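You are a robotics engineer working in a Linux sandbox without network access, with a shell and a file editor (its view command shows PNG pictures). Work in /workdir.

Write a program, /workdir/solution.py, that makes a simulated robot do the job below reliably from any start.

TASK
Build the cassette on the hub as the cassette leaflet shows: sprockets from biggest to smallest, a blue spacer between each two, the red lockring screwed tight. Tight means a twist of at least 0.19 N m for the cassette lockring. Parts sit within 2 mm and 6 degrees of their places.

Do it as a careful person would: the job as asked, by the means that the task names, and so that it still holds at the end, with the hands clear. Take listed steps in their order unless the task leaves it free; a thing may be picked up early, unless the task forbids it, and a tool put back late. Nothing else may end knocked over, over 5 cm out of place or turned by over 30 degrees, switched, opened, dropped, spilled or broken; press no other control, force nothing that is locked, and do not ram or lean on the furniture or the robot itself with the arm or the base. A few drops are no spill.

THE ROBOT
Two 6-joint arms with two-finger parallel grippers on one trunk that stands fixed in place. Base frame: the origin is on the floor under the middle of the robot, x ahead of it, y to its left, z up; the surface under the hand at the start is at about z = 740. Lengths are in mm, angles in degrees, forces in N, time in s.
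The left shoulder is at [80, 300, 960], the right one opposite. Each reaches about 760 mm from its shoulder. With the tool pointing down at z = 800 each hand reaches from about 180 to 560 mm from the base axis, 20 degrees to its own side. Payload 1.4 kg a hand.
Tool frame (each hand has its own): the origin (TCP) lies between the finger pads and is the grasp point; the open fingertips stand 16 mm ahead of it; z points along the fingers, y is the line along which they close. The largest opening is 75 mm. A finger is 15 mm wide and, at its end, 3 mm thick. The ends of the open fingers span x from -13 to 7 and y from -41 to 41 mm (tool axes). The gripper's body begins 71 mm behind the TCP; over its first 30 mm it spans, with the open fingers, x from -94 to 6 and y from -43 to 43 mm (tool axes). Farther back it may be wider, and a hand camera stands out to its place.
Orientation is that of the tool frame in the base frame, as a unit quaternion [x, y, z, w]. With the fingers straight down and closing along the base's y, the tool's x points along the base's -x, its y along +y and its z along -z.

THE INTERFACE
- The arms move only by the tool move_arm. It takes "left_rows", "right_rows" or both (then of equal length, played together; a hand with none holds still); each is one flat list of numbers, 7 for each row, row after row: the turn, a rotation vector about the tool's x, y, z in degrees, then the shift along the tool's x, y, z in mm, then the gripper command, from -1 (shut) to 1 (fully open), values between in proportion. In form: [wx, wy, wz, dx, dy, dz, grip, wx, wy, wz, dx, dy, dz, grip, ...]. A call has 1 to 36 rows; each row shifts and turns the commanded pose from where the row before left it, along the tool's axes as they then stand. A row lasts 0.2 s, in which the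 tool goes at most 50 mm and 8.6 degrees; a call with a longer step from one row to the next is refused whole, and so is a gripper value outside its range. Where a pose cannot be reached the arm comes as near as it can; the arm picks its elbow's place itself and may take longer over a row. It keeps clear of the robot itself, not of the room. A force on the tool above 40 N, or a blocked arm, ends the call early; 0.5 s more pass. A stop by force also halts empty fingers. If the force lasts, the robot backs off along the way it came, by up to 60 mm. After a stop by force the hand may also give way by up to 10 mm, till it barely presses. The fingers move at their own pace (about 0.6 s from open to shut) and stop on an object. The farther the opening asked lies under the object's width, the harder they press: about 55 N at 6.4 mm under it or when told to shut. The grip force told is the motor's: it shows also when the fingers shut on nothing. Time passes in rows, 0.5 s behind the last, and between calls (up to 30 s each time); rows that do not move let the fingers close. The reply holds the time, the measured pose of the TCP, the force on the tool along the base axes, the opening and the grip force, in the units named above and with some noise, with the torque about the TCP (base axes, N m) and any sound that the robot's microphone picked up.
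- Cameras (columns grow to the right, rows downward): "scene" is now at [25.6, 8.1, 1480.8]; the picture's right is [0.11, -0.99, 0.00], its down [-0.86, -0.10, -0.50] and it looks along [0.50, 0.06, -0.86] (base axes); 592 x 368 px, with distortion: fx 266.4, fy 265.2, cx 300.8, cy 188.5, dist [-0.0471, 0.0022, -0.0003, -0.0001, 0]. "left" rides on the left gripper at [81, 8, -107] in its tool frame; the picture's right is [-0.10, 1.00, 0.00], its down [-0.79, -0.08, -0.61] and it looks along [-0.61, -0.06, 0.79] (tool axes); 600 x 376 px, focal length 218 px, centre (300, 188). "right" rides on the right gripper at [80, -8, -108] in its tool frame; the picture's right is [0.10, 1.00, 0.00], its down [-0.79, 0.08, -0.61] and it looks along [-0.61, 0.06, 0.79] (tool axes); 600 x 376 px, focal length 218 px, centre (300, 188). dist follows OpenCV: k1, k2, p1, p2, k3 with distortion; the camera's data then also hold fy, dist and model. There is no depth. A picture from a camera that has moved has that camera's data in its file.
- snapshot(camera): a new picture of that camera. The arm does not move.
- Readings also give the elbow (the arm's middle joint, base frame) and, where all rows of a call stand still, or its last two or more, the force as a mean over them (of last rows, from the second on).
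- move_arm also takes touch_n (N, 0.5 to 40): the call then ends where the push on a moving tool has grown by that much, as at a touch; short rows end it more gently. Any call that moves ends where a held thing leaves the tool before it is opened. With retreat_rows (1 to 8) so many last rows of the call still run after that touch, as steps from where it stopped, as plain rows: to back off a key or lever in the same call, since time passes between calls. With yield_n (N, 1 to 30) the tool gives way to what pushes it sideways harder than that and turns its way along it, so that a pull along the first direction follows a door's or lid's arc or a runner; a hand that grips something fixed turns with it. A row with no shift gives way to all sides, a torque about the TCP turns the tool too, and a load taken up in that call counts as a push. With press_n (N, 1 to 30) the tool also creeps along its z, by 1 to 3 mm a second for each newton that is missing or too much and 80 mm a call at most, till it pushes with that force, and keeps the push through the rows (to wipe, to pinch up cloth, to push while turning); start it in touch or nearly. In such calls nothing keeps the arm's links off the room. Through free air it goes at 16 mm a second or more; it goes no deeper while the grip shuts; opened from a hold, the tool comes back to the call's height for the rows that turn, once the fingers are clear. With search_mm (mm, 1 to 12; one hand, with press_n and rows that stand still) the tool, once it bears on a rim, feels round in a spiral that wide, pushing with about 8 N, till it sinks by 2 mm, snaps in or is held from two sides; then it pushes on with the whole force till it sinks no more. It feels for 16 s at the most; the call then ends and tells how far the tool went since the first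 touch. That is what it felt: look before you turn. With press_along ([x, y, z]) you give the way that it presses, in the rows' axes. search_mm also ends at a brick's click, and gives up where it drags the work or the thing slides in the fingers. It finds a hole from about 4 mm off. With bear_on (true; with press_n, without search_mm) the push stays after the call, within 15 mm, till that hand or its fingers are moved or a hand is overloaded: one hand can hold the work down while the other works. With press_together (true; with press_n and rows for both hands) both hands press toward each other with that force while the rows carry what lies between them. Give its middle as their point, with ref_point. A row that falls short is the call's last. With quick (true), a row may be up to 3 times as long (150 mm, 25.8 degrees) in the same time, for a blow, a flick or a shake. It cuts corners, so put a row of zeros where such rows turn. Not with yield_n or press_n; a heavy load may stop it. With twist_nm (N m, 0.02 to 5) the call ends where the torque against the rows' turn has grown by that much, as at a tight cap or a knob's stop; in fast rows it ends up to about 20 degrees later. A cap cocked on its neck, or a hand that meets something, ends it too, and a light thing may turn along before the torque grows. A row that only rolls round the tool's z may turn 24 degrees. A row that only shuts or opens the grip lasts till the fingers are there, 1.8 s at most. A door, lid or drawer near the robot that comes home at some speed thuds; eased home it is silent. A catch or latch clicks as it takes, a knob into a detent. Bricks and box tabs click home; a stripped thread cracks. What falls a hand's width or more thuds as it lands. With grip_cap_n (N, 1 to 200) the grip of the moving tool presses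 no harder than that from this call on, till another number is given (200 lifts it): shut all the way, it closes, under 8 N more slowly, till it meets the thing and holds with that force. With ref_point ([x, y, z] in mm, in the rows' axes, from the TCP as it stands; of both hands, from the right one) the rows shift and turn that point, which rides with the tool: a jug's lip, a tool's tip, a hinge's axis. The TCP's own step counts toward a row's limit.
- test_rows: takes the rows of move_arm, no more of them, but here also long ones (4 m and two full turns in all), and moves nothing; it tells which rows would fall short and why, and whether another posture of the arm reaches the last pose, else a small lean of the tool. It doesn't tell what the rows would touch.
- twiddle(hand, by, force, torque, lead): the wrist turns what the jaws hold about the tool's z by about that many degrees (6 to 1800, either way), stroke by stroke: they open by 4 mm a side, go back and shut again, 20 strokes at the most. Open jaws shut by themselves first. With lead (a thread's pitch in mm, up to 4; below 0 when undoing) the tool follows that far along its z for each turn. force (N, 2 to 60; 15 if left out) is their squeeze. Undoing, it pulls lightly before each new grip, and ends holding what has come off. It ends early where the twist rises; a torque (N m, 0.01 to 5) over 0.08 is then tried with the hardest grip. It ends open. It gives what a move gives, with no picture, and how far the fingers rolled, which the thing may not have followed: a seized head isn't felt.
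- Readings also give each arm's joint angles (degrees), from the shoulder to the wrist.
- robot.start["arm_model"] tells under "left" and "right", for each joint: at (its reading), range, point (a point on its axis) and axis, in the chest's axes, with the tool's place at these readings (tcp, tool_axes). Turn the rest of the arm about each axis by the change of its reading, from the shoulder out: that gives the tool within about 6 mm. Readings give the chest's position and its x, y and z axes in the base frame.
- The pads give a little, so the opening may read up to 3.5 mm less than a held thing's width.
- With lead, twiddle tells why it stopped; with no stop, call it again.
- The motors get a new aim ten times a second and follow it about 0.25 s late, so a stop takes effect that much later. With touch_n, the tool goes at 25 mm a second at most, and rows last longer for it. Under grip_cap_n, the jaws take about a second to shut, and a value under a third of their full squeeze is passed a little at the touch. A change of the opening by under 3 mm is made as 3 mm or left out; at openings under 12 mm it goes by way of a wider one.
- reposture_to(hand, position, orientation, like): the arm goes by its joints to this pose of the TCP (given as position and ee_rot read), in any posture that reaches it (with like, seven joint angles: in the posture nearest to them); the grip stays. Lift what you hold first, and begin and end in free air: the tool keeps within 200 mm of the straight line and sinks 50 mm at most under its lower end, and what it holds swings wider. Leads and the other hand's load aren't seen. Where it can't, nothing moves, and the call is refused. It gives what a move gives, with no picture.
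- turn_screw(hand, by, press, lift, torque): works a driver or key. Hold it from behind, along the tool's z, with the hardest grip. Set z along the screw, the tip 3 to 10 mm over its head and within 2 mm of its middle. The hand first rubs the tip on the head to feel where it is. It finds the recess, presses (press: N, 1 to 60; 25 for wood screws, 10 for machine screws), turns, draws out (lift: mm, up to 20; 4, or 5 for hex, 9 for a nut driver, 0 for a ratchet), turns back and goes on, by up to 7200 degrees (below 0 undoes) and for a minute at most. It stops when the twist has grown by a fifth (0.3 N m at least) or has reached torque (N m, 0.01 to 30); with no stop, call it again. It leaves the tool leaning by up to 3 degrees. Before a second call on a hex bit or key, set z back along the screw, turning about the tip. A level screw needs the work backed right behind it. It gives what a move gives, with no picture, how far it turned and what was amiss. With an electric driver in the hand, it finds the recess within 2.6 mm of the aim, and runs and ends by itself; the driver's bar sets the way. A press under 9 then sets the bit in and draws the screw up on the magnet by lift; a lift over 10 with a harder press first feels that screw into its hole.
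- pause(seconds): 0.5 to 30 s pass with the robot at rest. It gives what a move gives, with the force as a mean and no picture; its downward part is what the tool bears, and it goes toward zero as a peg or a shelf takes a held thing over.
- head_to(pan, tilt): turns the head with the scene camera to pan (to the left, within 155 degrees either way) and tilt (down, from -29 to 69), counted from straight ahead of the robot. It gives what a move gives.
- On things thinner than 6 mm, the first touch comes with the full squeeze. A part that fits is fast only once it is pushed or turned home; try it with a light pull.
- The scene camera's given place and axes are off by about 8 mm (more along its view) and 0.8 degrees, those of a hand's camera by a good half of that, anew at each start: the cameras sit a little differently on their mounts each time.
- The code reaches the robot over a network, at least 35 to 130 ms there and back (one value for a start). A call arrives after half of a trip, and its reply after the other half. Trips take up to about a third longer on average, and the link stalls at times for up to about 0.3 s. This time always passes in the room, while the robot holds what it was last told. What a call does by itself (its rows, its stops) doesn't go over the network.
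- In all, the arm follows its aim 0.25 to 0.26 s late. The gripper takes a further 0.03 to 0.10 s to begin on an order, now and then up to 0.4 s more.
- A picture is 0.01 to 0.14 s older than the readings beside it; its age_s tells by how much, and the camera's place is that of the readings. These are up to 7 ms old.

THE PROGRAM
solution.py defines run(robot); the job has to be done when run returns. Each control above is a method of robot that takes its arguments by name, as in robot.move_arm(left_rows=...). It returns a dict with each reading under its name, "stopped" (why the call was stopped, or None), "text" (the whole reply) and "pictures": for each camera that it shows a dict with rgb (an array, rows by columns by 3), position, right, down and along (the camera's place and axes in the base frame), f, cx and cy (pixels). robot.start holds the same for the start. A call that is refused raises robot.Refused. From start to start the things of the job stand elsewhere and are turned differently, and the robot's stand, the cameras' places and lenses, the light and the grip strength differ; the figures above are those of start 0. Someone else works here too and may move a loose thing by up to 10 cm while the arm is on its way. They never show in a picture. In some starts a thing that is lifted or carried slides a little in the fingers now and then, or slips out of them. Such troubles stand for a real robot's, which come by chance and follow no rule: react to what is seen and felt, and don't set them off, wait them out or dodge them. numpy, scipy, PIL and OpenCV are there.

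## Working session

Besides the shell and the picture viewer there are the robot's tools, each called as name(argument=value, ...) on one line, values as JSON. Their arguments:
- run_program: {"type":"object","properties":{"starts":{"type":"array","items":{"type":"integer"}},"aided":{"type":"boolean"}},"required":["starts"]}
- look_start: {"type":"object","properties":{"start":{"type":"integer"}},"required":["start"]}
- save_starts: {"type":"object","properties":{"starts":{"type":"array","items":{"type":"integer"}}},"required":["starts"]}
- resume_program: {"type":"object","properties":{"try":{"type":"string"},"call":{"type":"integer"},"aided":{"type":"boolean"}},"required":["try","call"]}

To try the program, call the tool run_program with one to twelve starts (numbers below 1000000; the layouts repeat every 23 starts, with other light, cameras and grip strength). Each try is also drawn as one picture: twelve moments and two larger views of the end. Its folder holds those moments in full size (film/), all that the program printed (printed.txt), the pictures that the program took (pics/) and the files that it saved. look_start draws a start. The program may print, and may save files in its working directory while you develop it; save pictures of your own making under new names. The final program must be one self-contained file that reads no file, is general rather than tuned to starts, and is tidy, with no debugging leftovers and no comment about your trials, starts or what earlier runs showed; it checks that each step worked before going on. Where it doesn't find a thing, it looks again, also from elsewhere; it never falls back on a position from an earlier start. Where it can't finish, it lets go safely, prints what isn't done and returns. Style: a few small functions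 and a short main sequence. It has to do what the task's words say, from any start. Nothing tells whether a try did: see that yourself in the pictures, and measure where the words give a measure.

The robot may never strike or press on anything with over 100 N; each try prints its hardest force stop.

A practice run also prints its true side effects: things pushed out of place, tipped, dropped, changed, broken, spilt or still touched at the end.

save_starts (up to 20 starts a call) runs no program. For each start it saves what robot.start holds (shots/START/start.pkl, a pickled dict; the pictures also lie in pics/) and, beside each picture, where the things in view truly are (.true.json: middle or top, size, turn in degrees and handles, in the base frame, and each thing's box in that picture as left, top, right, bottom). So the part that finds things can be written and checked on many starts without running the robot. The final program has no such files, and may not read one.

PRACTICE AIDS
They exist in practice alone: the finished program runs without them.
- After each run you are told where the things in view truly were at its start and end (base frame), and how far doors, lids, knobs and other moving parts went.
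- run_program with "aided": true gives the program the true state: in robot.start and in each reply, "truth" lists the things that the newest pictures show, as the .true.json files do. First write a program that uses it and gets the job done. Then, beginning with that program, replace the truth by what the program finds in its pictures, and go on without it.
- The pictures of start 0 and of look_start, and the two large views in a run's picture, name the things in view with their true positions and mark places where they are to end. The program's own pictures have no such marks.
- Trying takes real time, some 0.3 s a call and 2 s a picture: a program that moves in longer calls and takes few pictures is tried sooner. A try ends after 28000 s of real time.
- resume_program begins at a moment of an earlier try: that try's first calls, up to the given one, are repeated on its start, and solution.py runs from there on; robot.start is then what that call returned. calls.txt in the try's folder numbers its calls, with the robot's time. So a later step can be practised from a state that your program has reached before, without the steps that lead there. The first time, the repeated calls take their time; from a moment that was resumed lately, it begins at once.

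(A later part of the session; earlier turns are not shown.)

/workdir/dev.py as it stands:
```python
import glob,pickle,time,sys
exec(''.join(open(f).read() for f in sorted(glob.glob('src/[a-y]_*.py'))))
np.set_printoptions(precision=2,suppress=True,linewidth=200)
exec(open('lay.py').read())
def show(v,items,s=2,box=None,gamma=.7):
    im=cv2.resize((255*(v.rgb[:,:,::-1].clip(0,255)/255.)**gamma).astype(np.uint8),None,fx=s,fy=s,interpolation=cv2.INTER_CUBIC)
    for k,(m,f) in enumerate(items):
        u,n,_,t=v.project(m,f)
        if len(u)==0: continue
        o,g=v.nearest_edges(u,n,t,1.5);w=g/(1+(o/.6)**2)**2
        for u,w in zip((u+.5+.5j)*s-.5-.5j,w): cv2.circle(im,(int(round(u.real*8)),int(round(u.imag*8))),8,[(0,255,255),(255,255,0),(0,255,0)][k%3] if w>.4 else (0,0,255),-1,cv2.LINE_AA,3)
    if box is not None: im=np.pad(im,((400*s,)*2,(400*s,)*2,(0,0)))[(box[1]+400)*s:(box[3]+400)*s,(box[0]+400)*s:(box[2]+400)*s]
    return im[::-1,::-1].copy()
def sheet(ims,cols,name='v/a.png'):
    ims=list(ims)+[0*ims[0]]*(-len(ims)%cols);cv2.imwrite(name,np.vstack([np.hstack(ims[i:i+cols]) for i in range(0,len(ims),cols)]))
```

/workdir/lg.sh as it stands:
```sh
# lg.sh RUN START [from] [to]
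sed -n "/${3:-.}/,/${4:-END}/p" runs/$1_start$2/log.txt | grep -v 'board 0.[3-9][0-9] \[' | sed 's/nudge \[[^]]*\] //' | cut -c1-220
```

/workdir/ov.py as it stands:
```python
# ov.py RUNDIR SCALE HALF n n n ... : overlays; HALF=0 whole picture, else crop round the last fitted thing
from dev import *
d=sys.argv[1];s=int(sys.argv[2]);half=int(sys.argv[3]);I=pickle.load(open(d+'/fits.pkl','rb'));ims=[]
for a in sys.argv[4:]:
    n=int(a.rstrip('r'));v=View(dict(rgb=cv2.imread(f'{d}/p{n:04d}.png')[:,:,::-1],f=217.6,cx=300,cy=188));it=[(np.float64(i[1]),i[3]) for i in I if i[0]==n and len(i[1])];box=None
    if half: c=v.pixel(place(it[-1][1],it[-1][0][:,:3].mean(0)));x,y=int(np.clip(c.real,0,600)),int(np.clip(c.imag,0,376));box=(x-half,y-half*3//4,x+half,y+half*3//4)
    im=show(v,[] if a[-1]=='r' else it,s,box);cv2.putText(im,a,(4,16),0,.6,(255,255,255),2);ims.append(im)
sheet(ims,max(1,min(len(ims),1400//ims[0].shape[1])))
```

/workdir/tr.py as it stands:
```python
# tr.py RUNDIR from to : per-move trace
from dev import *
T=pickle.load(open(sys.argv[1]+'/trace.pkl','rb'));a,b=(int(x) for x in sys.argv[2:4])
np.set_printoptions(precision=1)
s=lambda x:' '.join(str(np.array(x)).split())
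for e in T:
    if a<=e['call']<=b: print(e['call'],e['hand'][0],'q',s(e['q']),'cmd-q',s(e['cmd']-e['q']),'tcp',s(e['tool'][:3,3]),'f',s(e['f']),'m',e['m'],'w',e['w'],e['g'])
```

run_program(starts=[0,2,4,7,13])

```text
start 0: the program ran to its end; ended at 468 s after 263 calls; force stops 0; side effects: none; picture: runs/013_start0/film.png
truly, at the start (base frame, mm): twenty-eight tooth sprocket middle [548.0, 152.0, 811.0], turned -85.0 degrees; cassette spacer middle [494.0, -98.0, 763.0], turned -85.0 degrees; twenty-five tooth sprocket middle [527.0, 400.0, 805.0], turned -85.0 degrees; cassette spacer middle [500.0, -173.0, 763.0], turned -85.0 degrees; twenty-three tooth sprocket middle [588.0, -305.0, 801.0], turned -85.0 degrees; cassette spacer middle [506.0, -247.0, 763.0], turned -85.0 degrees; twenty-one tooth sprocket middle [567.0, -65.0, 797.0], turned -85.0 degrees; cassette spacer middle [513.0, -322.0, 763.0], turned -85.0 degrees; nineteen tooth sprocket middle [537.0, 278.0, 793.0], turned -85.0 degrees; cassette spacer middle [419.0, -104.0, 763.0], turned -85.0 degrees; seventeen tooth sprocket middle [577.0, -182.0, 789.0], turned -85.0 degrees; cassette spacer middle [425.0, -179.0, 763.0], turned -85.0 degrees; fifteen tooth sprocket middle [420.0, 316.0, 763.0], turned 20.0 degrees; cassette spacer middle [432.0, -254.0, 763.0], turned -85.0 degrees; fourteen tooth sprocket middle [412.0, 408.0, 763.0], turned 13.0 degrees; cassette spacer middle [438.0, -328.0, 763.0], turned -85.0 degrees
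truly, at the end (base frame, mm): twenty-eight tooth sprocket middle [433.0, 28.0, 850.0], turned -84.0 degrees; cassette spacer middle [493.0, -98.0, 763.0], turned -85.0 degrees; twenty-five tooth sprocket middle [432.0, 28.0, 855.0], turned -44.0 degrees; cassette spacer middle [500.0, -173.0, 763.0], turned -85.0 degrees; twenty-three tooth sprocket middle [432.0, 28.0, 859.0], turned 76.0 degrees; cassette spacer middle [506.0, -247.0, 763.0], turned -85.0 degrees; twenty-one tooth sprocket middle [432.0, 28.0, 864.0], turned 155.0 degrees; nineteen tooth sprocket middle [537.0, 278.0, 793.0], turned -85.0 degrees; seventeen tooth sprocket middle [577.0, -182.0, 789.0], turned -85.0 degrees; fifteen tooth sprocket middle [420.0, 316.0, 763.0], turned 20.0 degrees; fourteen tooth sprocket middle [412.0, 408.0, 763.0], turned 13.0 degrees; cassette spacer middle [433.0, 28.0, 866.0], turned -45.0 degrees; thirteen tooth sprocket middle [428.0, 226.0, 763.0], turned 6.0 degrees; cassette lockring middle [434.0, 147.0, 761.0], turned -85.0 degrees; hub in its jig middle [432.0, 28.0, 826.0], turned -85.0 degrees; cassette board middle [482.0, 32.0, 755.0], turned -85.0 degrees

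start 2: the program ran to its end; ended at 59 s after 28 calls; force stops 0; side effects: none; picture: runs/013_start2/film.png
truly, at the start (base frame, mm): twenty-eight tooth sprocket middle [588.0, 33.0, 811.0], turned -97.0 degrees; cassette spacer middle [483.0, -200.0, 763.0], turned -97.0 degrees; twenty-five tooth sprocket middle [618.0, 280.0, 805.0], turned -97.0 degrees; cassette spacer middle [474.0, -275.0, 763.0], turned -97.0 degrees; twenty-three tooth sprocket middle [533.0, -422.0, 801.0], turned -97.0 degrees; cassette spacer middle [465.0, -349.0, 763.0], turned -97.0 degrees; twenty-one tooth sprocket middle [562.0, -183.0, 797.0], turned -97.0 degrees; cassette spacer middle [456.0, -424.0, 763.0], turned -97.0 degrees; nineteen tooth sprocket middle [604.0, 159.0, 793.0], turned -97.0 degrees; cassette spacer middle [409.0, -191.0, 763.0], turned -97.0 degrees; seventeen tooth sprocket middle [548.0, -300.0, 789.0], turned -97.0 degrees; cassette spacer middle [400.0, -266.0, 763.0], turned -97.0 degrees; fifteen tooth sprocket middle [496.0, 220.0, 763.0], turned 8.0 degrees; cassette spacer middle [391.0, -340.0, 763.0], turned -97.0 degrees; cassette spacer middle [382.0, -414.0, 763.0], turned -97.0 degrees; thirteen tooth sprocket middle [486.0, 131.0, 763.0], turned -6.0 degrees
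truly, at the end (base frame, mm): twenty-eight tooth sprocket middle [587.0, 33.0, 811.0], turned 73.0 degrees; cassette spacer middle [483.0, -200.0, 763.0], turned -97.0 degrees; twenty-five tooth sprocket middle [618.0, 280.0, 805.0], turned -97.0 degrees; cassette spacer middle [474.0, -275.0, 763.0], turned -97.0 degrees; twenty-three tooth sprocket middle [533.0, -422.0, 801.0], turned -97.0 degrees; cassette spacer middle [465.0, -349.0, 763.0], turned -97.0 degrees; twenty-one tooth sprocket middle [562.0, -183.0, 797.0], turned -97.0 degrees; cassette spacer middle [456.0, -424.0, 763.0], turned -97.0 degrees; nineteen tooth sprocket middle [604.0, 159.0, 793.0], turned -97.0 degrees; cassette spacer middle [409.0, -191.0, 763.0], turned -97.0 degrees; seventeen tooth sprocket middle [548.0, -300.0, 789.0], turned -97.0 degrees; cassette spacer middle [400.0, -266.0, 763.0], turned -97.0 degrees; fifteen tooth sprocket middle [496.0, 220.0, 763.0], turned 8.0 degrees; cassette spacer middle [391.0, -340.0, 763.0], turned -97.0 degrees; fourteen tooth sprocket middle [507.0, 311.0, 763.0], turned 1.0 degrees; cassette spacer middle [382.0, -415.0, 763.0], turned -97.0 degrees

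start 4: the program ran to its end; ended at 228 s after 126 calls; force stops 0; side effects: none; picture: runs/013_start4/film.png
truly, at the start (base frame, mm): twenty-eight tooth sprocket middle [558.0, 98.0, 811.0], turned -92.0 degrees; cassette spacer middle [473.0, -144.0, 763.0], turned -92.0 degrees; twenty-five tooth sprocket middle [566.0, 346.0, 805.0], turned -92.0 degrees; cassette spacer middle [471.0, -219.0, 763.0], turned -92.0 degrees; twenty-three tooth sprocket middle [542.0, -361.0, 801.0], turned -92.0 degrees; cassette spacer middle [468.0, -294.0, 763.0], turned -92.0 degrees; twenty-one tooth sprocket middle [550.0, -120.0, 797.0], turned -92.0 degrees; cassette spacer middle [465.0, -369.0, 763.0], turned -92.0 degrees; nineteen tooth sprocket middle [562.0, 224.0, 793.0], turned -92.0 degrees; cassette spacer middle [398.0, -141.0, 763.0], turned -92.0 degrees; seventeen tooth sprocket middle [546.0, -238.0, 789.0], turned -92.0 degrees; cassette spacer middle [396.0, -216.0, 763.0], turned -92.0 degrees; fifteen tooth sprocket middle [450.0, 276.0, 763.0], turned 13.0 degrees; cassette spacer middle [393.0, -291.0, 763.0], turned -92.0 degrees; fourteen tooth sprocket middle [453.0, 368.0, 763.0], turned 6.0 degrees; cassette spacer middle [390.0, -366.0, 763.0], turned -92.0 degrees
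truly, at the end (base frame, mm): twenty-eight tooth sprocket middle [558.0, 98.0, 811.0], turned -92.0 degrees; cassette spacer middle [473.0, -144.0, 763.0], turned -92.0 degrees; twenty-five tooth sprocket middle [566.0, 346.0, 805.0], turned -92.0 degrees; cassette spacer middle [471.0, -219.0, 763.0], turned -92.0 degrees; twenty-three tooth sprocket middle [542.0, -361.0, 801.0], turned -92.0 degrees; cassette spacer middle [468.0, -294.0, 763.0], turned -92.0 degrees; twenty-one tooth sprocket middle [550.0, -120.0, 797.0], turned -92.0 degrees; cassette spacer middle [465.0, -369.0, 763.0], turned -92.0 degrees; nineteen tooth sprocket middle [562.0, 224.0, 793.0], turned -92.0 degrees; cassette spacer middle [398.0, -141.0, 763.0], turned -92.0 degrees; seventeen tooth sprocket middle [546.0, -238.0, 789.0], turned -92.0 degrees; cassette spacer middle [396.0, -216.0, 763.0], turned -92.0 degrees; fifteen tooth sprocket middle [450.0, 276.0, 763.0], turned 13.0 degrees; cassette spacer middle [393.0, -291.0, 763.0], turned -92.0 degrees; fourteen tooth sprocket middle [453.0, 368.0, 763.0], turned 6.0 degrees; cassette spacer middle [390.0, -366.0, 763.0], turned -92.0 degrees

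start 7: the program ran to its end; ended at 220 s after 115 calls; force stops 0; side effects: none; picture: runs/013_start7/film.png
truly, at the start (base frame, mm): twenty-eight tooth sprocket middle [603.0, 51.0, 811.0], turned -85.0 degrees; cassette spacer middle [550.0, -199.0, 763.0], turned -85.0 degrees; twenty-five tooth sprocket middle [580.0, 298.0, 805.0], turned -85.0 degrees; cassette spacer middle [557.0, -274.0, 763.0], turned -85.0 degrees; twenty-three tooth sprocket middle [646.0, -406.0, 801.0], turned -85.0 degrees; cassette spacer middle [564.0, -349.0, 763.0], turned -85.0 degrees; twenty-one tooth sprocket middle [623.0, -166.0, 797.0], turned -85.0 degrees; cassette spacer middle [571.0, -423.0, 763.0], turned -85.0 degrees; nineteen tooth sprocket middle [591.0, 177.0, 793.0], turned -85.0 degrees; cassette spacer middle [475.0, -206.0, 763.0], turned -85.0 degrees; seventeen tooth sprocket middle [634.0, -283.0, 789.0], turned -85.0 degrees; cassette spacer middle [482.0, -281.0, 763.0], turned -85.0 degrees; fifteen tooth sprocket middle [474.0, 214.0, 763.0], turned 20.0 degrees; cassette spacer middle [489.0, -356.0, 763.0], turned -85.0 degrees; fourteen tooth sprocket middle [465.0, 305.0, 763.0], turned 13.0 degrees; cassette spacer middle [496.0, -430.0, 763.0], turned -85.0 degrees
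truly, at the end (base frame, mm): twenty-eight tooth sprocket middle [488.0, -74.0, 850.0], turned -125.0 degrees; cassette spacer middle [550.0, -199.0, 763.0], turned -85.0 degrees; twenty-five tooth sprocket middle [488.0, -74.0, 852.0], turned -85.0 degrees; cassette spacer middle [557.0, -274.0, 763.0], turned -85.0 degrees; twenty-three tooth sprocket middle [622.0, -368.0, 770.0], turned -84.0 degrees; cassette spacer middle [563.0, -349.0, 763.0], turned -83.0 degrees; twenty-one tooth sprocket middle [623.0, -166.0, 797.0], turned -85.0 degrees; cassette spacer middle [571.0, -422.0, 763.0], turned -88.0 degrees; nineteen tooth sprocket middle [591.0, 177.0, 793.0], turned -85.0 degrees; cassette spacer middle [476.0, -206.0, 763.0], turned -85.0 degrees; seventeen tooth sprocket middle [634.0, -283.0, 789.0], turned -85.0 degrees; cassette spacer middle [482.0, -281.0, 763.0], turned -85.0 degrees; fifteen tooth sprocket middle [474.0, 214.0, 763.0], turned 20.0 degrees; cassette spacer middle [489.0, -356.0, 763.0], turned -85.0 degrees; fourteen tooth sprocket middle [465.0, 306.0, 763.0], turned 13.0 degrees; cassette spacer middle [496.0, -430.0, 763.0], turned -85.0 degrees

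start 13: the program ran to its end; ended at 226 s after 124 calls; force stops 0; side effects: none; picture: runs/013_start13/film.png
truly, at the start (base frame, mm): twenty-eight tooth sprocket middle [522.0, 201.0, 811.0], turned -83.0 degrees; cassette spacer middle [476.0, -51.0, 763.0], turned -83.0 degrees; twenty-five tooth sprocket middle [493.0, 447.0, 805.0], turned -83.0 degrees; cassette spacer middle [485.0, -125.0, 763.0], turned -83.0 degrees; twenty-three tooth sprocket middle [577.0, -255.0, 801.0], turned -83.0 degrees; cassette spacer middle [494.0, -200.0, 763.0], turned -83.0 degrees; twenty-one tooth sprocket middle [548.0, -15.0, 797.0], turned -83.0 degrees; cassette spacer middle [503.0, -274.0, 763.0], turned -83.0 degrees; nineteen tooth sprocket middle [507.0, 326.0, 793.0], turned -83.0 degrees; cassette spacer middle [402.0, -60.0, 763.0], turned -83.0 degrees; seventeen tooth sprocket middle [562.0, -133.0, 789.0], turned -83.0 degrees; cassette spacer middle [410.0, -134.0, 763.0], turned -83.0 degrees; fifteen tooth sprocket middle [389.0, 360.0, 763.0], turned 22.0 degrees; cassette spacer middle [419.0, -209.0, 763.0], turned -83.0 degrees; fourteen tooth sprocket middle [378.0, 452.0, 763.0], turned 15.0 degrees; cassette spacer middle [428.0, -283.0, 763.0], turned -83.0 degrees
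truly, at the end (base frame, mm): twenty-eight tooth sprocket middle [411.0, 73.0, 850.0], turned -83.0 degrees; cassette spacer middle [476.0, -51.0, 763.0], turned -83.0 degrees; twenty-five tooth sprocket middle [411.0, 73.0, 860.0], turned -83.0 degrees; cassette spacer middle [485.0, -125.0, 763.0], turned -83.0 degrees; cassette spacer middle [494.0, -200.0, 763.0], turned -83.0 degrees; twenty-one tooth sprocket middle [548.0, -15.0, 797.0], turned -83.0 degrees; nineteen tooth sprocket middle [507.0, 326.0, 793.0], turned -83.0 degrees; seventeen tooth sprocket middle [562.0, -133.0, 789.0], turned -83.0 degrees; cassette spacer middle [410.0, -134.0, 763.0], turned -83.0 degrees; fifteen tooth sprocket middle [389.0, 360.0, 763.0], turned 22.0 degrees; cassette spacer middle [419.0, -209.0, 763.0], turned -83.0 degrees; fourteen tooth sprocket middle [378.0, 452.0, 763.0], turned 15.0 degrees; thirteen tooth sprocket middle [399.0, 271.0, 763.0], turned 8.0 degrees; cassette lockring middle [409.0, 191.0, 761.0], turned -83.0 degrees; hub in its jig middle [411.0, 73.0, 826.0], turned -83.0 degrees; cassette board middle [460.0, 79.0, 755.0], turned -83.0 degrees
```

```bash
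cd /workdir && sh lg.sh 013 4 '==' | cut -c1-150; cat runs/013_start4/printed.txt | cut -c1-600; ls runs/013_start4 | grep -v png
```

```text
[12|23] == take_flat lockring 4
[15|31] part 0.40 at [-114. 4.4 761.7] tilt [-0.3 -0.1] phase 10.0
[16|33] settle l 1 [ 0.2 -1.2 2.2]
[17|34] settle l 1 [0.7 0.8 0.1]
[18|36] grip (0, 30) -> 41.7 31.2 q [-26. 40. 86. 35. -2. 3.]
[19|38] == screw_on
[19|38] [np.float64(-80.0), np.float64(-75.0), np.float64(-70.0), np.float64(-65.0), np.float64(-60.0), np.float64(-55.0), np.float64(-50.0), np.float
[21|42] part 0.34 ONHUB [ -1.9 2.9 922.6] tilt [ 1.3 -0.3] phase -0.1 inhand [ 4.4 0.2 10.5]
[25|46] settle l 4 [ 0.9 1.4 -0.7]
[26|46] part 0.34 ONHUB [ -0.6 0.1 906.7] tilt [-0.1 -0.4] phase -0.5 inhand [ 4.5 0.1 10.3]
[30|50] settle l 4 [ 0.5 -0.5 1. ]
[31|50] part 0.32 ONHUB [ 0.2 -0.5 904.4] tilt [-0.1 -0.1] phase -0.2 inhand [ 4.6 0.1 10.2]
[33|56] part 0.08 FAIL ONHUB [ 2.7 -3.1 901.7] tilt [-1.2 1.1] phase -0.0 inhand [ 4.6 0.1 10.2]
[35|60] part 0.04 FAIL ONHUB [ -0.4 -1.1 901.4] tilt [0. 0.3] phase 15.6 inhand [ 4.6 0.1 10.2]
[37|62] grip (56,) -> 56.6 0.0 q [-38. 47. 39. 86. -20. 65.]
[38|62] part 0.40 ONHUB [ 1.1 2.3 898.8] tilt [ 0.4 -0.5] phase 15.5
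[41|70] settle l 1 [ 0.3 -0.8 -0.6]
[42|71] grip (0, 30) -> 41.7 26.4 q [-44. 47. 40. 87. 27. -76.]
[43|74] turn 25 lag 0.4 [0.02, 0.06, 0.11] [6.9, -8.1, 2.5]
[44|76] turn -25 lag 0.9 [-0.11, 0.15, 0.13] [-2.6, 2.6, 0.2]
[45|79] turn -70 lag 1.2 [0.09, -0.02, 0.1] [-9.5, 4.4, -0.2]
[47|81] grip (56,) -> 55.8 0.2 q [-35. 45. 44. 83. -27. 69.]
[48|81] part 0.38 ONHUB [ 1.1 1.7 897.3] tilt [0.7 0.5] phase -3.5
[51|89] settle l 1 [ 0.2 0.4 -0.2]
[52|90] grip (0, 30) -> 42.1 25.9 q [-44. 47. 39. 87. 27. -76.]
[53|93] turn 25 lag 0.4 [-0.16, 0.02, 0.12] [5.4, -5.6, 1.2]
[54|95] turn -25 lag 1.0 [-0.07, 0.01, 0.13] [-6.1, 4.9, 0.5]
[55|98] turn -70 lag 1.0 [0.14, 0.19, 0.14] [-9.3, 4.5, -0.2]
[57|100] grip (56,) -> 56.2 0.1 q [-35. 45. 44. 82. -27. 68.]
[58|100] part 0.36 ONHUB [ 0.8 2.2 896.9] tilt [-0.2 0.8] phase 17.2
[64|110] settle l 4 [ 1.8 -0. 0.8]
[65|112] grip (0, 30) -> 41.7 25.9 q [-44. 47. 40. 87. 27. -77.]
[66|114] turn 25 lag 0.3 [-0.1, 0.04, 0.09] [5.8, -5.0, 1.1]
[67|117] turn -25 lag 0.7 [-0.05, 0.07, 0.13] [0.1, -0.8, 0.1]
[68|119] turn -70 lag 0.6 [0.07, 0.11, 0.07] [-8.4, 4.3, 0.3]
[70|121] grip (56,) -> 55.8 0.1 q [-35. 46. 43. 83. -27. 69.]
[71|121] part 0.38 ONHUB [ 1. 2.2 896.8] tilt [ 0.5 -0.4] phase -2.6
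[74|129] settle l 1 [-1. -0.1 -0.5]
[75|131] grip (0, 30) -> 41.3 25.8 q [-45. 48. 39. 88. 27. -76.]
[76|133] turn 25 lag 0.3 [-0.18, -0.05, 0.14] [1.8, -0.4, 0.3]
[77|136] turn -25 lag 0.5 [-0.19, 0.18, 0.17] [-5.8, 5.0, -0.1]
[78|138] turn -70 lag 1.3 [0.15, 0.15, 0.13] [0.5, -1.6, -0.2]
[80|141] grip (56,) -> 56.2 0.0 q [-35. 45. 45. 82. -27. 68.]
[81|141] part 0.36 ONHUB [ 0.7 0.4 895.7] tilt [0.9 0.2] phase 18.4
[84|148] settle l 1 [-0.3 0.1 -1. ]
[85|150] grip (0, 30) -> 40.6 31.3 q [-45. 47. 40. 87. 27. -76.]
[86|152] turn 25 lag 0.3 [-0.24, 0.06, 0.12] [6.1, -5.4, 0.3]
[87|155] turn -25 lag 0.5 [-0.16, 0.11, 0.13] [-7.5, 5.0, 0.3]
[88|157] turn -70 lag 1.0 [0.14, 0.37, 0.12] [-7.3, 4.7, 0.9]
[90|159] grip (56,) -> 56.2 0.1 q [-35. 45. 45. 82. -27. 68.]
[91|159] part 0.32 ONHUB [ 0.9 2.6 895.9] tilt [0.1 0.6] phase -0.2
[97|169] settle l 4 [-0.9 1.3 -1.7]
[98|171] grip (0, 30) -> 41.0 26.2 q [-44. 48. 39. 87. 27. -76.]
[99|174] turn 25 lag -0.5 [0.07, 0.08, 0.16] [7.4, -7.2, 1.0]
[100|176] turn -25 lag 1.4 [0.05, -0.09, 0.1] [-6.6, 3.0, 0.0]
[101|178] turn -70 lag 1.2 [0.1, -0.06, 0.12] [-9.0, 4.3, -0.5]
[103|180] grip (56,) -> 56.6 0.1 q [-35. 45. 45. 82. -27. 69.]
[104|180] part 0.38 ONHUB [ 1.2 2.2 895.5] tilt [0.7 0.2] phase -19.6
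[107|189] grip (0, 30) -> 41.0 30.7 q [-44. 48. 39. 87. 27. -76.]
[108|192] turn 25 lag 0.4 [-0.07, 0.07, 0.12] [6.1, -4.7, 0.8]
[109|194] turn -25 lag 1.3 [-0.04, 0.03, 0.12] [-6.4, 4.3, 0.4]
[110|197] turn -70 lag 0.5 [0.02, -0.17, 0.09] [-2.0, 0.8, 0.8]
[112|199] grip (56,) -> 56.2 0.1 q [-35. 45. 44. 82. -27. 69.]
[113|199] part 0.43 ONHUB [ 1.2 2.4 895.1] tilt [0.4 0.7] phase 0.3
[116|207] grip (0, 30) -> 41.3 26.0 q [-44. 47. 40. 87. 27. -76.]
[117|210] turn 25 lag -0.3 [-0.08, 0.07, 0.11] [6.3, -5.5, 1.7]
[118|212] turn -25 lag 1.5 [0.01, 0.04, 0.21] [-2.7, 0.8, 1.0]
[119|215] turn -70 lag 1.1 [0.03, -0.02, 0.19] [-9.7, 5.0, 0.3]
[121|217] grip (56,) -> 56.2 0.1 q [-35. 45. 46. 81. -26. 68.]
[122|217] part 0.39 ONHUB [ 1. 2.2 894.4] tilt [0.5 1.1] phase -18.8
[125|225] grip (0, 30) -> 40.2 30.9 q [-45. 47. 40. 86. 27. -76.]
[126|228] !! move_arm ['stopped in row 10 (left hand): the held thing left the tool; the commanded pose is now the measured one']
[126|228] EXC [('screw_on', 877), ('follow', 472), ('<lambda>', 907), ('_se', 932), ('send', 463)] Trouble('the left arm stopped: stopped in row 10 (l
[126|228] END real 399 cpu 14
calls.txt
film
fits.pkl
log.txt
pics
printed.txt
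solution.py
state12.pkl
state19.pkl
trace.pkl
```

```bash
cd /workdir && for s in 0 2 7 13; do echo START $s; sh lg.sh 013 $s '==' | tail -13 | cut -c1-170; done
```

```text
START 0
[242|422] part 0.62 ONHUB [ -0.1 2.6 901.9] tilt [-0.2 -0.3] phase 10.0 inhand [ 5. 0.7 11.1]
[246|425] settle r 4 [ 0.5 -0.8 -1.4]
[248|428] part 0.53 ONHUB [ 0.1 -0.1 877.7] tilt [ 0.4 -0.1] phase 9.7 inhand [ 5.1 0.6 11. ]
[248|428] force 26.9 attempts 1
[250|431] grip (53.8,) -> 53.6 0.1 q [40. 47. 46. 68. 2. -3.]
[252|432] part 0.52 ONHUB [ -0.5 -0.5 867.3] tilt [0.5 1.5] phase 10.0
[254|438] part 0.50 ONHUB [ -0.6 -0.6 867.4] tilt [0.8 1.8] phase 9.9
[256|444] part 0.53 ONHUB [ -0.6 -0.6 867.4] tilt [1. 1.7] phase 9.9
[258|450] part 0.53 ONHUB [ -0.6 -0.6 867.4] tilt [0.9 1.7] phase 9.9
[260|456] part 0.54 ONHUB [ -0.6 -0.6 867.5] tilt [0.9 1.8] phase 9.9
[262|462] part 0.53 ONHUB [ -0.6 -0.6 867.4] tilt [1.1 1.7] phase 9.9
[263|468] EXC [('main', 892), ('step', 887), ('<lambda>', 907), ('f', 964), ('put_on', 833)] Trouble('it has not slid down to its place')
[263|468] END real 682 cpu 47
START 2
[14|28] part 0.58 at [ -0.2 -0.1 810.6] tilt [-57.3 0.2] phase -2.6
[18|42] settle l 1 [-1.2 -0.1 -1.8]
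[20|43] settle l 1 [-1.5 0.6 0.3]
[21|43] before [-1.9 -0.2 -0.1]
[22|47] grip (0, 4) -> 3.1 8.8 q [-15. 67. 23. 70. -53. 68.]
[22|47] after [-2. -0.1 -0.3] lean 6.0
[23|48] lifted [-0.9 2.1 8.9] 3.4 6.1 [10.0, -0.9, -1.2]
[24|51] lifted [-2.5 2.1 17.1] 3.1 5.5 [17.4, -2.9, -0.8]
[26|53] grip (0,) -> 2.2 57.7 q [-15. 64. 23. 71. -52. 68.]
[27|55] == put_on
[28|59] !! move_arm ['stopped in row 14 (left hand): the held thing left the tool; the commanded pose is now the measured one']
[28|59] EXC [('travel', 631), ('follow', 472), ('<lambda>', 907), ('_se', 932), ('send', 463)] Trouble('the left arm stopped: stopped in row 14 (left hand): the held thin
[28|59] END real 100 cpu 10
START 7
[103|198] settle r 1 [ 0.9 -0.6 2.6]
[106|201] settle r 2 [-1.1 0.6 -0.2]
[107|201] before [-1.2 1.9 0.3]
[108|204] grip (0, 4) -> 5.7 2.6 q [ 4. 74. 22. 70. -41. -98.]
[108|204] after [-1.3 0.4 -1.5] lean 10.5
[109|206] lifted [-1.8 1.2 4.3] 5.1 6.7 [-5.3, -1.2, -4.8]
[110|208] lifted [-1.2 2.8 15.1] 4.8 5.6 [-9.0, -1.0, -2.3]
[111|211] lifted [-2.2 -0.2 19.4] 4.6 4.9 [0.7, 0.5, -2.4]
[113|213] grip (0,) -> 2.9 53.3 q [ 4. 70. 23. 72. -39. -95.]
[114|214] == put_on
[115|220] !! move_arm ['stopped in row 24 (right hand): the held thing left the tool; the commanded pose is now the measured one']
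[115|220] EXC [('travel', 631), ('follow', 472), ('<lambda>', 907), ('_se', 932), ('send', 463)] Trouble('the right arm stopped: stopped in row 24 (right hand): the held 
[115|220] END real 375 cpu 22
START 13
[102|178] part 0.53 ONHUB [ -0.6 0.6 903.1] tilt [ 1.1 -6. ] phase -0.1 inhand [-2. -0.1 52. ]
[105|180] settle l 3 [-0.1 0.6 0.7]
[107|183] part 0.59 ONHUB [ 0. -0.7 879.4] tilt [ 1.3 -5.8] phase -0.2 inhand [-1.5 -0.2 52.3]
[107|183] force 29.5 attempts 1
[109|185] grip (7.6,) -> 7.6 1.1 q [ 0. 38. 128. -59. -70. -81.]
[113|190] part 0.58 ONHUB [ 0.1 -1. 861.1] tilt [ 1.7 -7.7] phase -0.1
[115|196] part 0.59 ONHUB [ 0.1 -1.1 861.3] tilt [ 1.7 -7.7] phase -0.1
[117|202] part 0.58 ONHUB [ 0.1 -1.2 861.4] tilt [ 1.8 -7.7] phase -0.1
[119|208] part 0.58 ONHUB [ 0. -1.2 861.4] tilt [ 1.7 -7.7] phase -0.1
[121|214] part 0.58 ONHUB [ 0. -1.2 861.4] tilt [ 1.8 -7.7] phase -0.0
[123|220] part 0.58 ONHUB [ 0. -1.2 861.5] tilt [ 1.8 -7.7] phase -0.0
[124|226] EXC [('main', 892), ('step', 887), ('<lambda>', 907), ('f', 964), ('put_on', 833)] Trouble('it has not slid down to its place')
[124|226] END real 307 cpu 23
```

```bash
cd /workdir && python3 ov.py runs/013_start4 4 58 15r 15 31r 33r 38r 38 48r 122r 122
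```

```text
(no output)
```

View /workdir/v/a.png

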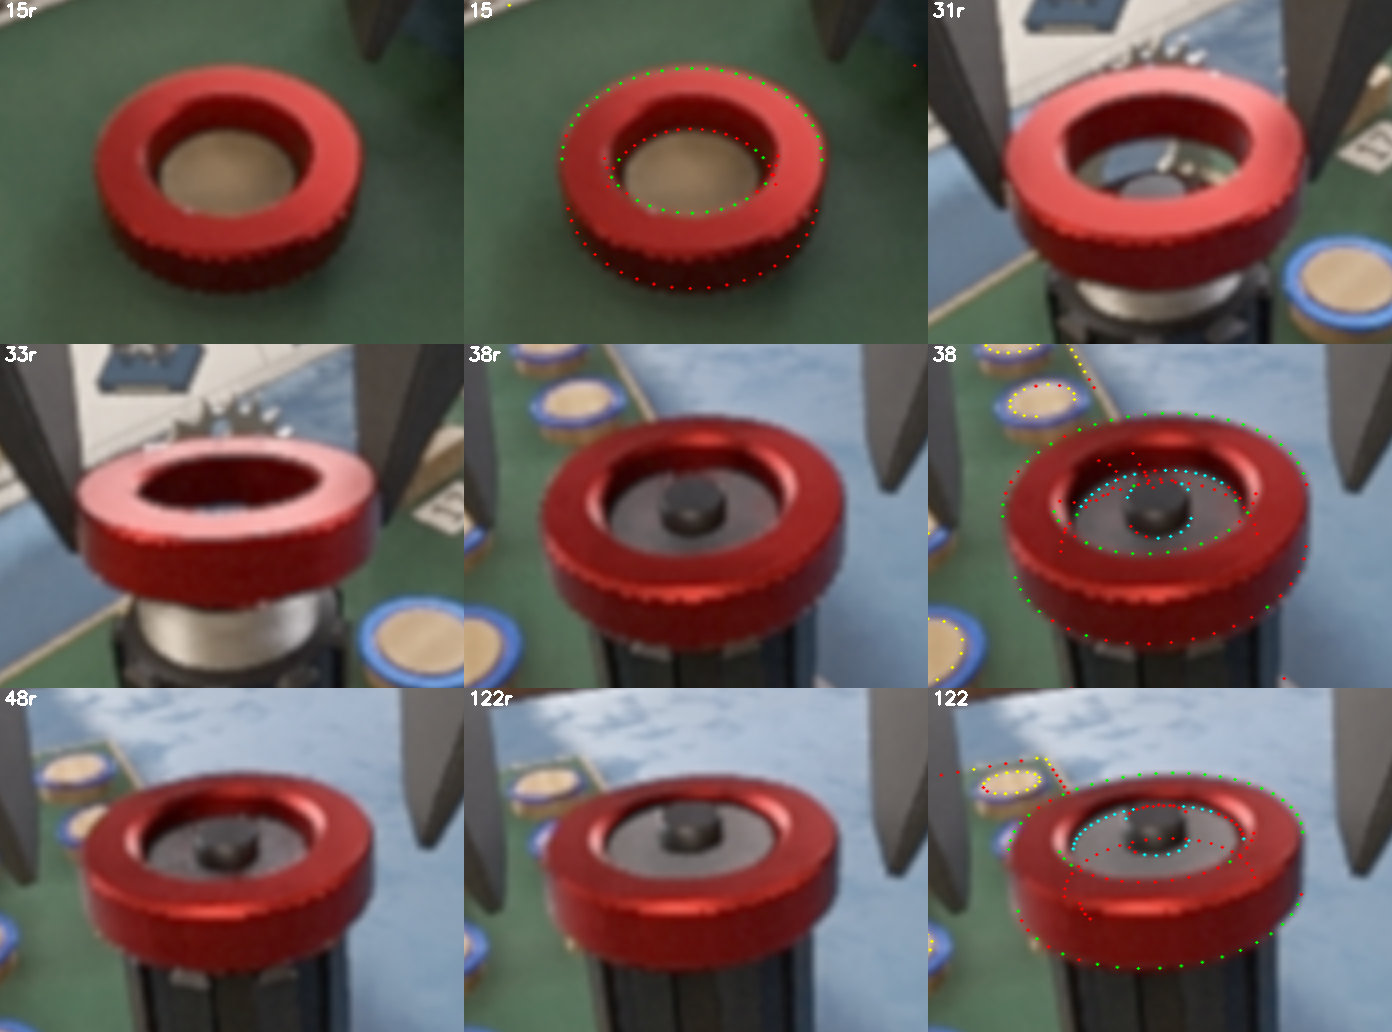

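```bash
cd /workdir && python3 tr.py runs/013_start2 20 28;  python3 tr.py runs/013_start7 106 115; python3 tr.py runs/013_start4 30 37; python3 tr.py runs/013_start4 123 126
```

```text
20 l q [-14.8 65.5 25.4 67.3 -52.3 66.3] cmd-q [ 0.3 1.5 -1.9 1.1 -0.8 0.4] tcp [ -2.5 21.7 866.2] f [-9.3 1.3 0.5] m [0.06, 0.02, 0.01] w 29.4 0.0
22 l q [-14.7 67. 22.5 70. -52.6 68. ] cmd-q [ 0.3 0.1 1. -1.6 -0.5 -1.3] tcp [ -3.1 21. 865.6] f [-4.1 -0.3 -0.7] m [0.03, 0.02, -0.25] w 3.1 8.8
23 l q [-14.8 68.4 17. 74.3 -51.4 67. ] cmd-q [ 0.2 -1.4 0.1 -0.1 -0.7 -0.8] tcp [ -2. 23.1 874.8] f [10. -0.9 -1.2] m [-0.04, -0.02, -0.19] w 3.4 6.1
24 l q [-14.7 67.2 17.7 74.6 -51.7 66.9] cmd-q [ 0.2 -1.6 0.3 -0.6 -1.5 -0.6] tcp [ -3.6 23.2 883. ] f [17.4 -2.9 -0.8] m [0.17, -0.01, -0.07] w 3.1 5.5
25 l q [-14.9 64.5 23.2 70.7 -51.6 66.8] cmd-q [ 0. -2. 0.2 -0.9 -1.2 -0.5] tcp [ -4.5 21.8 883.4] f [18.1 -2.7 -1.7] m [0.02, 0.03, -0.13] w 3.1 5.7
26 l q [-14.9 64.5 23.4 71. -51.7 67.9] cmd-q [ 0.1 -1.9 -0.1 -1.2 -1.1 -1.6] tcp [ -5.6 21.4 882.6] f [10.8 -0.4 -1.4] m [0.28, 0.02, -0.84] w 2.2 57.7
27 l q [-15. 63.2 25.1 70.8 -51.1 69.3] cmd-q [ 0.5 -3.4 -2.2 -0.6 -1.5 -2.9] tcp [ -7.6 22.4 884.8] f [21.2 -2.3 -5.7] m [0.01, 0.12, -0.98] w 1.9 57.9
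28 l q [-16.5 50.9 45.1 27.6 -57.5 11.4] cmd-q [ -2.2 7.3 35.5 -76.8 -11.9 -104.4] tcp [ 4.7 -26.9 967.8] f [-0.2 -0.4 -0.3] m [-0.01, 0.02, -0.01] w 0.0 44.4
106 r q [ 3.8 73.9 20.8 71.2 -40.5 -97.9] cmd-q [-0.4 0.7 0. -0.1 0.3 -0.1] tcp [ -3.4 -451.2 849.3] f [-10.5 -0.3 0.2] m [-0.02, -0.04, 0.02] w 29.6 0.0
108 r q [ 3.7 73.7 21.7 70.4 -40.6 -97.9] cmd-q [-0.4 0.9 -0.9 0.7 0.4 -0. ] tcp [ -3.7 -451.4 848. ] f [-6.4 -1.1 0.4] m [-0.02, 0.0, -0.1] w 5.7 2.6
109 r q [ 3.6 74. 18.8 73.6 -39.2 -97.6] cmd-q [-0.1 -1.5 -1.6 1.7 -1.5 -1.2] tcp [ -4.2 -450.7 853.7] f [-5.3 -1.2 -4.8] m [-0.19, -0.1, -0.34] w 5.1 6.7
110 r q [ 3.8 72.7 19.2 74.1 -39.2 -97.9] cmd-q [-0. -0.7 -2. 1. -1.9 -1. ] tcp [ -3.6 -449. 864.5] f [-9. -1. -2.3] m [0.21, -0.12, -0.2] w 4.8 5.6
111 r q [ 3.5 72.7 18.2 75.3 -39. -98. ] cmd-q [-0.2 -1.3 -0.9 -0.4 -2.1 -0.9] tcp [ -4.5 -452. 868.9] f [ 0.7 0.5 -2.4] m [0.16, 0.02, -0.16] w 4.6 4.9
112 r q [ 3.8 70.5 22.8 71.8 -39.2 -97.9] cmd-q [ 0.2 -1.5 0.4 -1.2 -1.9 -0.9] tcp [ -4.7 -449.7 868.9] f [ 5.1 1.4 -1.3] m [0.17, 0.07, -0.16] w 4.8 4.6
113 r q [ 3.8 70.3 23.3 72.3 -39.4 -95.4] cmd-q [ 0.2 -1.3 0. -1.8 -1.7 -3.4] tcp [ -9.5 -450.2 868. ] f [ 7.3 3.1 -0.1] m [0.45, 0.25, -1.04] w 2.9 53.3
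114 r q [ 3.8 68.6 26.4 71.1 -39.4 -93.4] cmd-q [-0. -2.9 -1.4 -0.9 -1.6 -5.4] tcp [ -15.1 -450.8 869. ] f [ 9.1 3. -6.5] m [0.08, 0.18, -1.3] w 2.3 52.9
115 r q [ 4.1 40.9 76.4 3.7 17.6 4.9] cmd-q [ -0.9 -0.8 35.4 -53.1 49.3 78.5] tcp [ 17.2 -258.7 891.3] f [-7.2 -1. -1.5] m [0.06, -0.06, 0.06] w 0.0 40.9
30 l q [-39.8 40.6 50.6 68.9 -0.1 -0.1] cmd-q [ 0. 0.7 0. -0. -0.2 0.3] tcp [-124.9 -115.2 915.2] f [-4.3 3.6 -1.1] m [0.01, -0.02, 0.02] w 41.7 31.1
32 l q [-39.8 39.8 53. 65.8 -0.3 -0.2] cmd-q [-0. 0.5 1.1 -0.8 0.1 0.2] tcp [-122.7 -118. 912.9] f [-0.7 0.2 2.2] m [0.03, -0.01, 0.03] w 41.3 29.9
34 l q [-37.9 47.4 38.7 86.2 -19.7 64.8] cmd-q [ 0.2 1.3 -0.3 0.1 -0.2 0.9] tcp [-126.3 -114.9 912.1] f [-0.5 0.6 2.1] m [0.02, -0.06, 0.03] w 41.3 30.0
36 l q [-38. 47.4 38.6 86.3 -19.7 64.7] cmd-q [ 0.1 -0.5 0.7 -0.5 -0. 0.3] tcp [-127.5 -116.6 913. ] f [-2.8 1.7 -1.1] m [-0.03, 0.02, 0.01] w 41.3 30.8
37 l q [-38. 47.2 39.1 85.7 -19.7 64.8] cmd-q [ 0. -0.3 0.2 0.1 -0. 0.2] tcp [-126.2 -116.7 912.5] f [ 4.9 -3.7 2.1] m [0.06, 0.05, 0.02] w 56.6 0.0
123 l q [-44.5 46.8 40.8 86.3 27.3 -76.1] cmd-q [-0.2 1.7 -2.4 1.7 0.4 -0.6] tcp [-130.2 -116.5 909.4] f [-7.5 9.1 -3. ] m [-0.03, 0.01, -0.06] w 56.2 0.1
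125 l q [-44.6 47.1 40.4 86.5 27.4 -76.4] cmd-q [-0.2 1.4 -2. 1.5 0.3 -0.2] tcp [-129. -117.2 909.3] f [-3.6 6. -0.7] m [-0.02, 0.13, -0.07] w 40.2 30.9
126 l q [-41.9 33.1 64.6 56.1 16.4 -30.4] cmd-q [-0.2 -0. 0.2 1.5 -3.6 2.4] tcp [-119.4 -110.7 917.3] f [ 6.6 -5.6 1.5] m [0.05, 0.07, 0.08] w 0.0 10.9
```

```bash
cd /workdir
grep -E 'hub|==|force|lifted|before|after' runs/013_start0/log.txt | sed -E 's/\[[0-9]+\|[0-9]+\] //; s/board //; s/pic//' | tail -n +7 | tr '\n' ';' | sed 's/==/\n==/g' | cut -c1-520
```

```text
== take_standing 28-tooth sprocket;14 l 0.61 [-1.7 0.5 -0.2] hub 0.51 [0.2 0.1 0.7];17 l 0.28 [-8.9 -2.4 -3. ] hub 0.40 [ 0.3 -0.2 0.1];20 l 0.33 [-1.6 -0.9 -1.2] hub 0.39 [ 0.1 -0.6 -0.2];25 l 0.27 [-1.2 -0.6 -1.4] hub 0.38 [ 0.2 -0.8 -0.2];before [ 0.3 -2.7 -1.6];after [-1.3 -1.5 -0.1] lean 1.5;lifted [-0.4 1.9 19. ] 1.7 21.4 [-10.0, 3.6, -3.2];
== put_on;33 r 0.65 [ 1.8 -2.2 -0.9] hub 0.44 [ 0.2 -0.4 0.3];38 r 0.65 [ 0.2 -0. -0.1] hub 0.48 [ 0.1 -0.3 0.6];41 r 0.66 [ 0.2 -0. -0.2] hub 0.47 [ 0. -0.2 0.7];47 r 0.65 [ 0.2 -0. -0.2] hub 0.52 [ 0.1 -0.2 0.8];force 20.8 attempts 2;53 r 0.57 [ 0.1 -0.1 -0.1] hub 0.60 [ 0. -0.2 0.8];
== take_flat spacer 1 6;57 r 0.68 [0.4 0.2 0. ] hub 0.40 [-0.3 0.6 1.2];
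== put_on;63 r 0.67 [ 0.4 -1.2 -0.2] hub 0.52 [0. 0.4 0.8];65 r 0.67 [-1. 1.3 -0.3] hub 0.51 [0.1 0.3 0.6];68 r 0.67 [-0.6 0.2 -0.4] hub 0.47 [0.2 0.3 0.3];force 26.3 attempts 1;72 r 0.66 [-0.5 0.2 -0.4] hub 0.60 [0.3 0.4 0.1];
== take_standing 25-tooth sprocket;74 l 0.62 [-0.2 -2.6 -0.7] hub 0.00 FAIL [0.3 0.4 0.1];77 l 0.60 [3.1 0.2 2. ] hub 0.00 FAIL [0.3 0.4 0.1];79 l 0.60 [0.3 0.2 0.8] hub 0.00 FAIL [0.3 0.4 0.1];81 l 0.59 [ 0.3 -1.6 0.3] hub 0.00 FAIL [0.3 0.4 0.1];before [ 0. -1. 1.8];after [-1.1 -0.4 -2.4] lean 0.0;lifted [-0.7 0.1 15.9] 2.0 6.8 [-0.3, -0.8, -3.2];
== put_on;90 r 0.72 [ 1. -1.3 -0.1] hub 0.50 [ 0.1 -0.3 0.6];95 r 0.71 [ 0. 0.1 -0.2] hub 0.53 [ 0.1 -0.3 0.7];98 r 0.68 [ 0.1 -0.1 -0.2] hub 0.52 [-0. -0.2 0.7];force 54.8 attempts 1;104 r 0.62 [ 0.1 -0.1 -0. ] hub 0.61 [-0.1 -0.1 0.7];
== take_flat spacer 2 6;108 r 0.68 [0.3 0.3 0.2] hub 0.37 [-0.1 0. 0.8];
== put_on;114 r 0.63 [ 0.5 -1.1 -0. ] hub 0.53 [0.1 0.2 0.6];116 r 0.65 [-0.9 1.1 -0.4] hub 0.51 [0.2 0.1 0.4];122 r 0.66 [-0.3 0. -0.1] hub 0.42 [0.1 0.2 0.2];force 26.5 attempts 1;126 r 0.64 [-0.3 0.1 -0.6] hub 0.51 [0.3 0.2 0.1];
== take_standing 23-tooth sprocket;128 r 0.73 [-0.1 1.9 -0.3] hub 0.00 FAIL [0.3 0.2 0.1];131 r 0.59 [-1.4 -0.7 -1.9] hub 0.00 FAIL [0.3 0.2 0.1];133 r 0.59 [-0.1 -0.5 -0.3] hub 0.00 FAIL [0.3 0.2 0.1];135 r 0.59 [0.4 1.4 1. ] hub 0.00 FAIL [0.3 0.2 0.1];before [-0.4 1. 2.1];after [-1.4 0.2 -1.2] lean 4.5;lifted [-1.4 2. 1.6] 2.3 6.4 [13.3, 2.8, -2.0];lifted [ 0.9 1.5 28.6] 2.0 4.4 [9.2, 1.5, -1.6];
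== put_on;144 l 0.62 [4.7 2.2 0.5] hub 0.44 [ 0.2 -0.5 -0. ];149 l 0.59 [ 0.3 0.2 -0. ] hub 0.37 [ 0.1 -0.6 -0. ];153 l 0.57 [ 0.3 0.2 -0. ] hub 0.43 [-0.2 -0.9 0.6];force 54.4 attempts 1;159 l 0.52 [ 0.2 0.3 -0.1] hub 0.46 [-0.5 -0.9 0.7];
== take_flat spacer 3 6;163 r 0.72 [ 0.1 2. -0.2] hub 0.37 [-0.2 -0.6 0.9];
== put_on;171 r 0.64 [ 0.9 -1.2 -0. ] hub 0.50 [-0.1 -0.1 0.4];176 r 0.63 [-0.5 0.4 -0.2] hub 0.54 [ 0.1 -0.1 0.3];182 r 0.66 [ 0.3 -0.3 0.1] hub 0.49 [0.2 0.1 0.1];188 r 0.65 [-0.1 -0.1 -0.3] hub 0.42 [0.2 0.2 0.2];force 25.8 attempts 2;192 r 0.60 [-0.2 -0. -0.6] hub 0.54 [0.1 0.2 0. ];
== take_standing 21-tooth sprocket;194 r 0.62 [-0.8 1.6 -0.2] hub 0.49 [ 0.3 -0.4 0.5];197 r 0.48 [-0.9 1.9 -0.3] hub 0.36 [ 0.3 -0.7 0.9];199 r 0.38 [0.1 0. 0.2] hub 0.35 [ 0.3 -0.9 1.2];201 r 0.35 [ 0.2 -0.3 0.3] hub 0.29 FAIL [ 0.3 -0.9 1.2];before [ 0.1 -0.4 0.7];after [-0.4 -0.4 -0. ] lean 1.5;lifted [-0.5 -0.3 18.9] 1.4 36.0 [-9.3, 1.4, -2.6];
== put_on;209 l 0.62 [2.8 2.3 0.5] hub 0.42 [ 0.1 -0.8 0.3];214 l 0.62 [ 0.2 0.1 -0.1] hub 0.38 [-0.2 -1. 0.1];220 l 0.63 [ 0.1 0. -0.1] hub 0.52 [-0.4 -1. 0.5];force 36.2 attempts 1;226 l 0.58 [ 0.1 0.1 -0.1] hub 0.51 [-0.5 -1. 0.6];
== take_flat spacer 4 6;230 r 0.68 [0.5 1.2 0.1] hub 0.00 FAIL [-0.5 -1. 0.6];
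== put_on;237 r 0.60 [ 0.7 -1.1 -0.3] hub 0.50 [ 0. -0.2 0.4];242 r 0.60 [-0.9 0.8 -0.7] hub 0.54 [ 0.3 -0.1 0.2];248 r 0.63 [ 0.3 -0.3 0.1] hub 0.47 [0.5 0.1 0.2];force 26.9 attempts 1;252 r 0.60 [ 0.3 -0.6 -0.3] hub 0.53 [ 0.5 0.1 -0. ];254 r 0.60 [ 0.1 -0.1 -0.1] hub 0.52 [ 0.6 0.1 -0.1];256 r 0.60 [ 0.1 -0.1 -0.1] hub 0.51 [ 0.6 0.2 -0.1];258 r 0.60 [ 0.1 -0.1 -0.1] hub 0.52 [ 0.6 0.2 -0.2];260 r 0.60 [ 0.1 -0.1 -0.1] hub 0.52 [ 0.6 0.2 -0.2];262 r 0.60 [ 0. -0.1 -0.1] hub 0.53 [ 0.6 0.2 -0.2];
```

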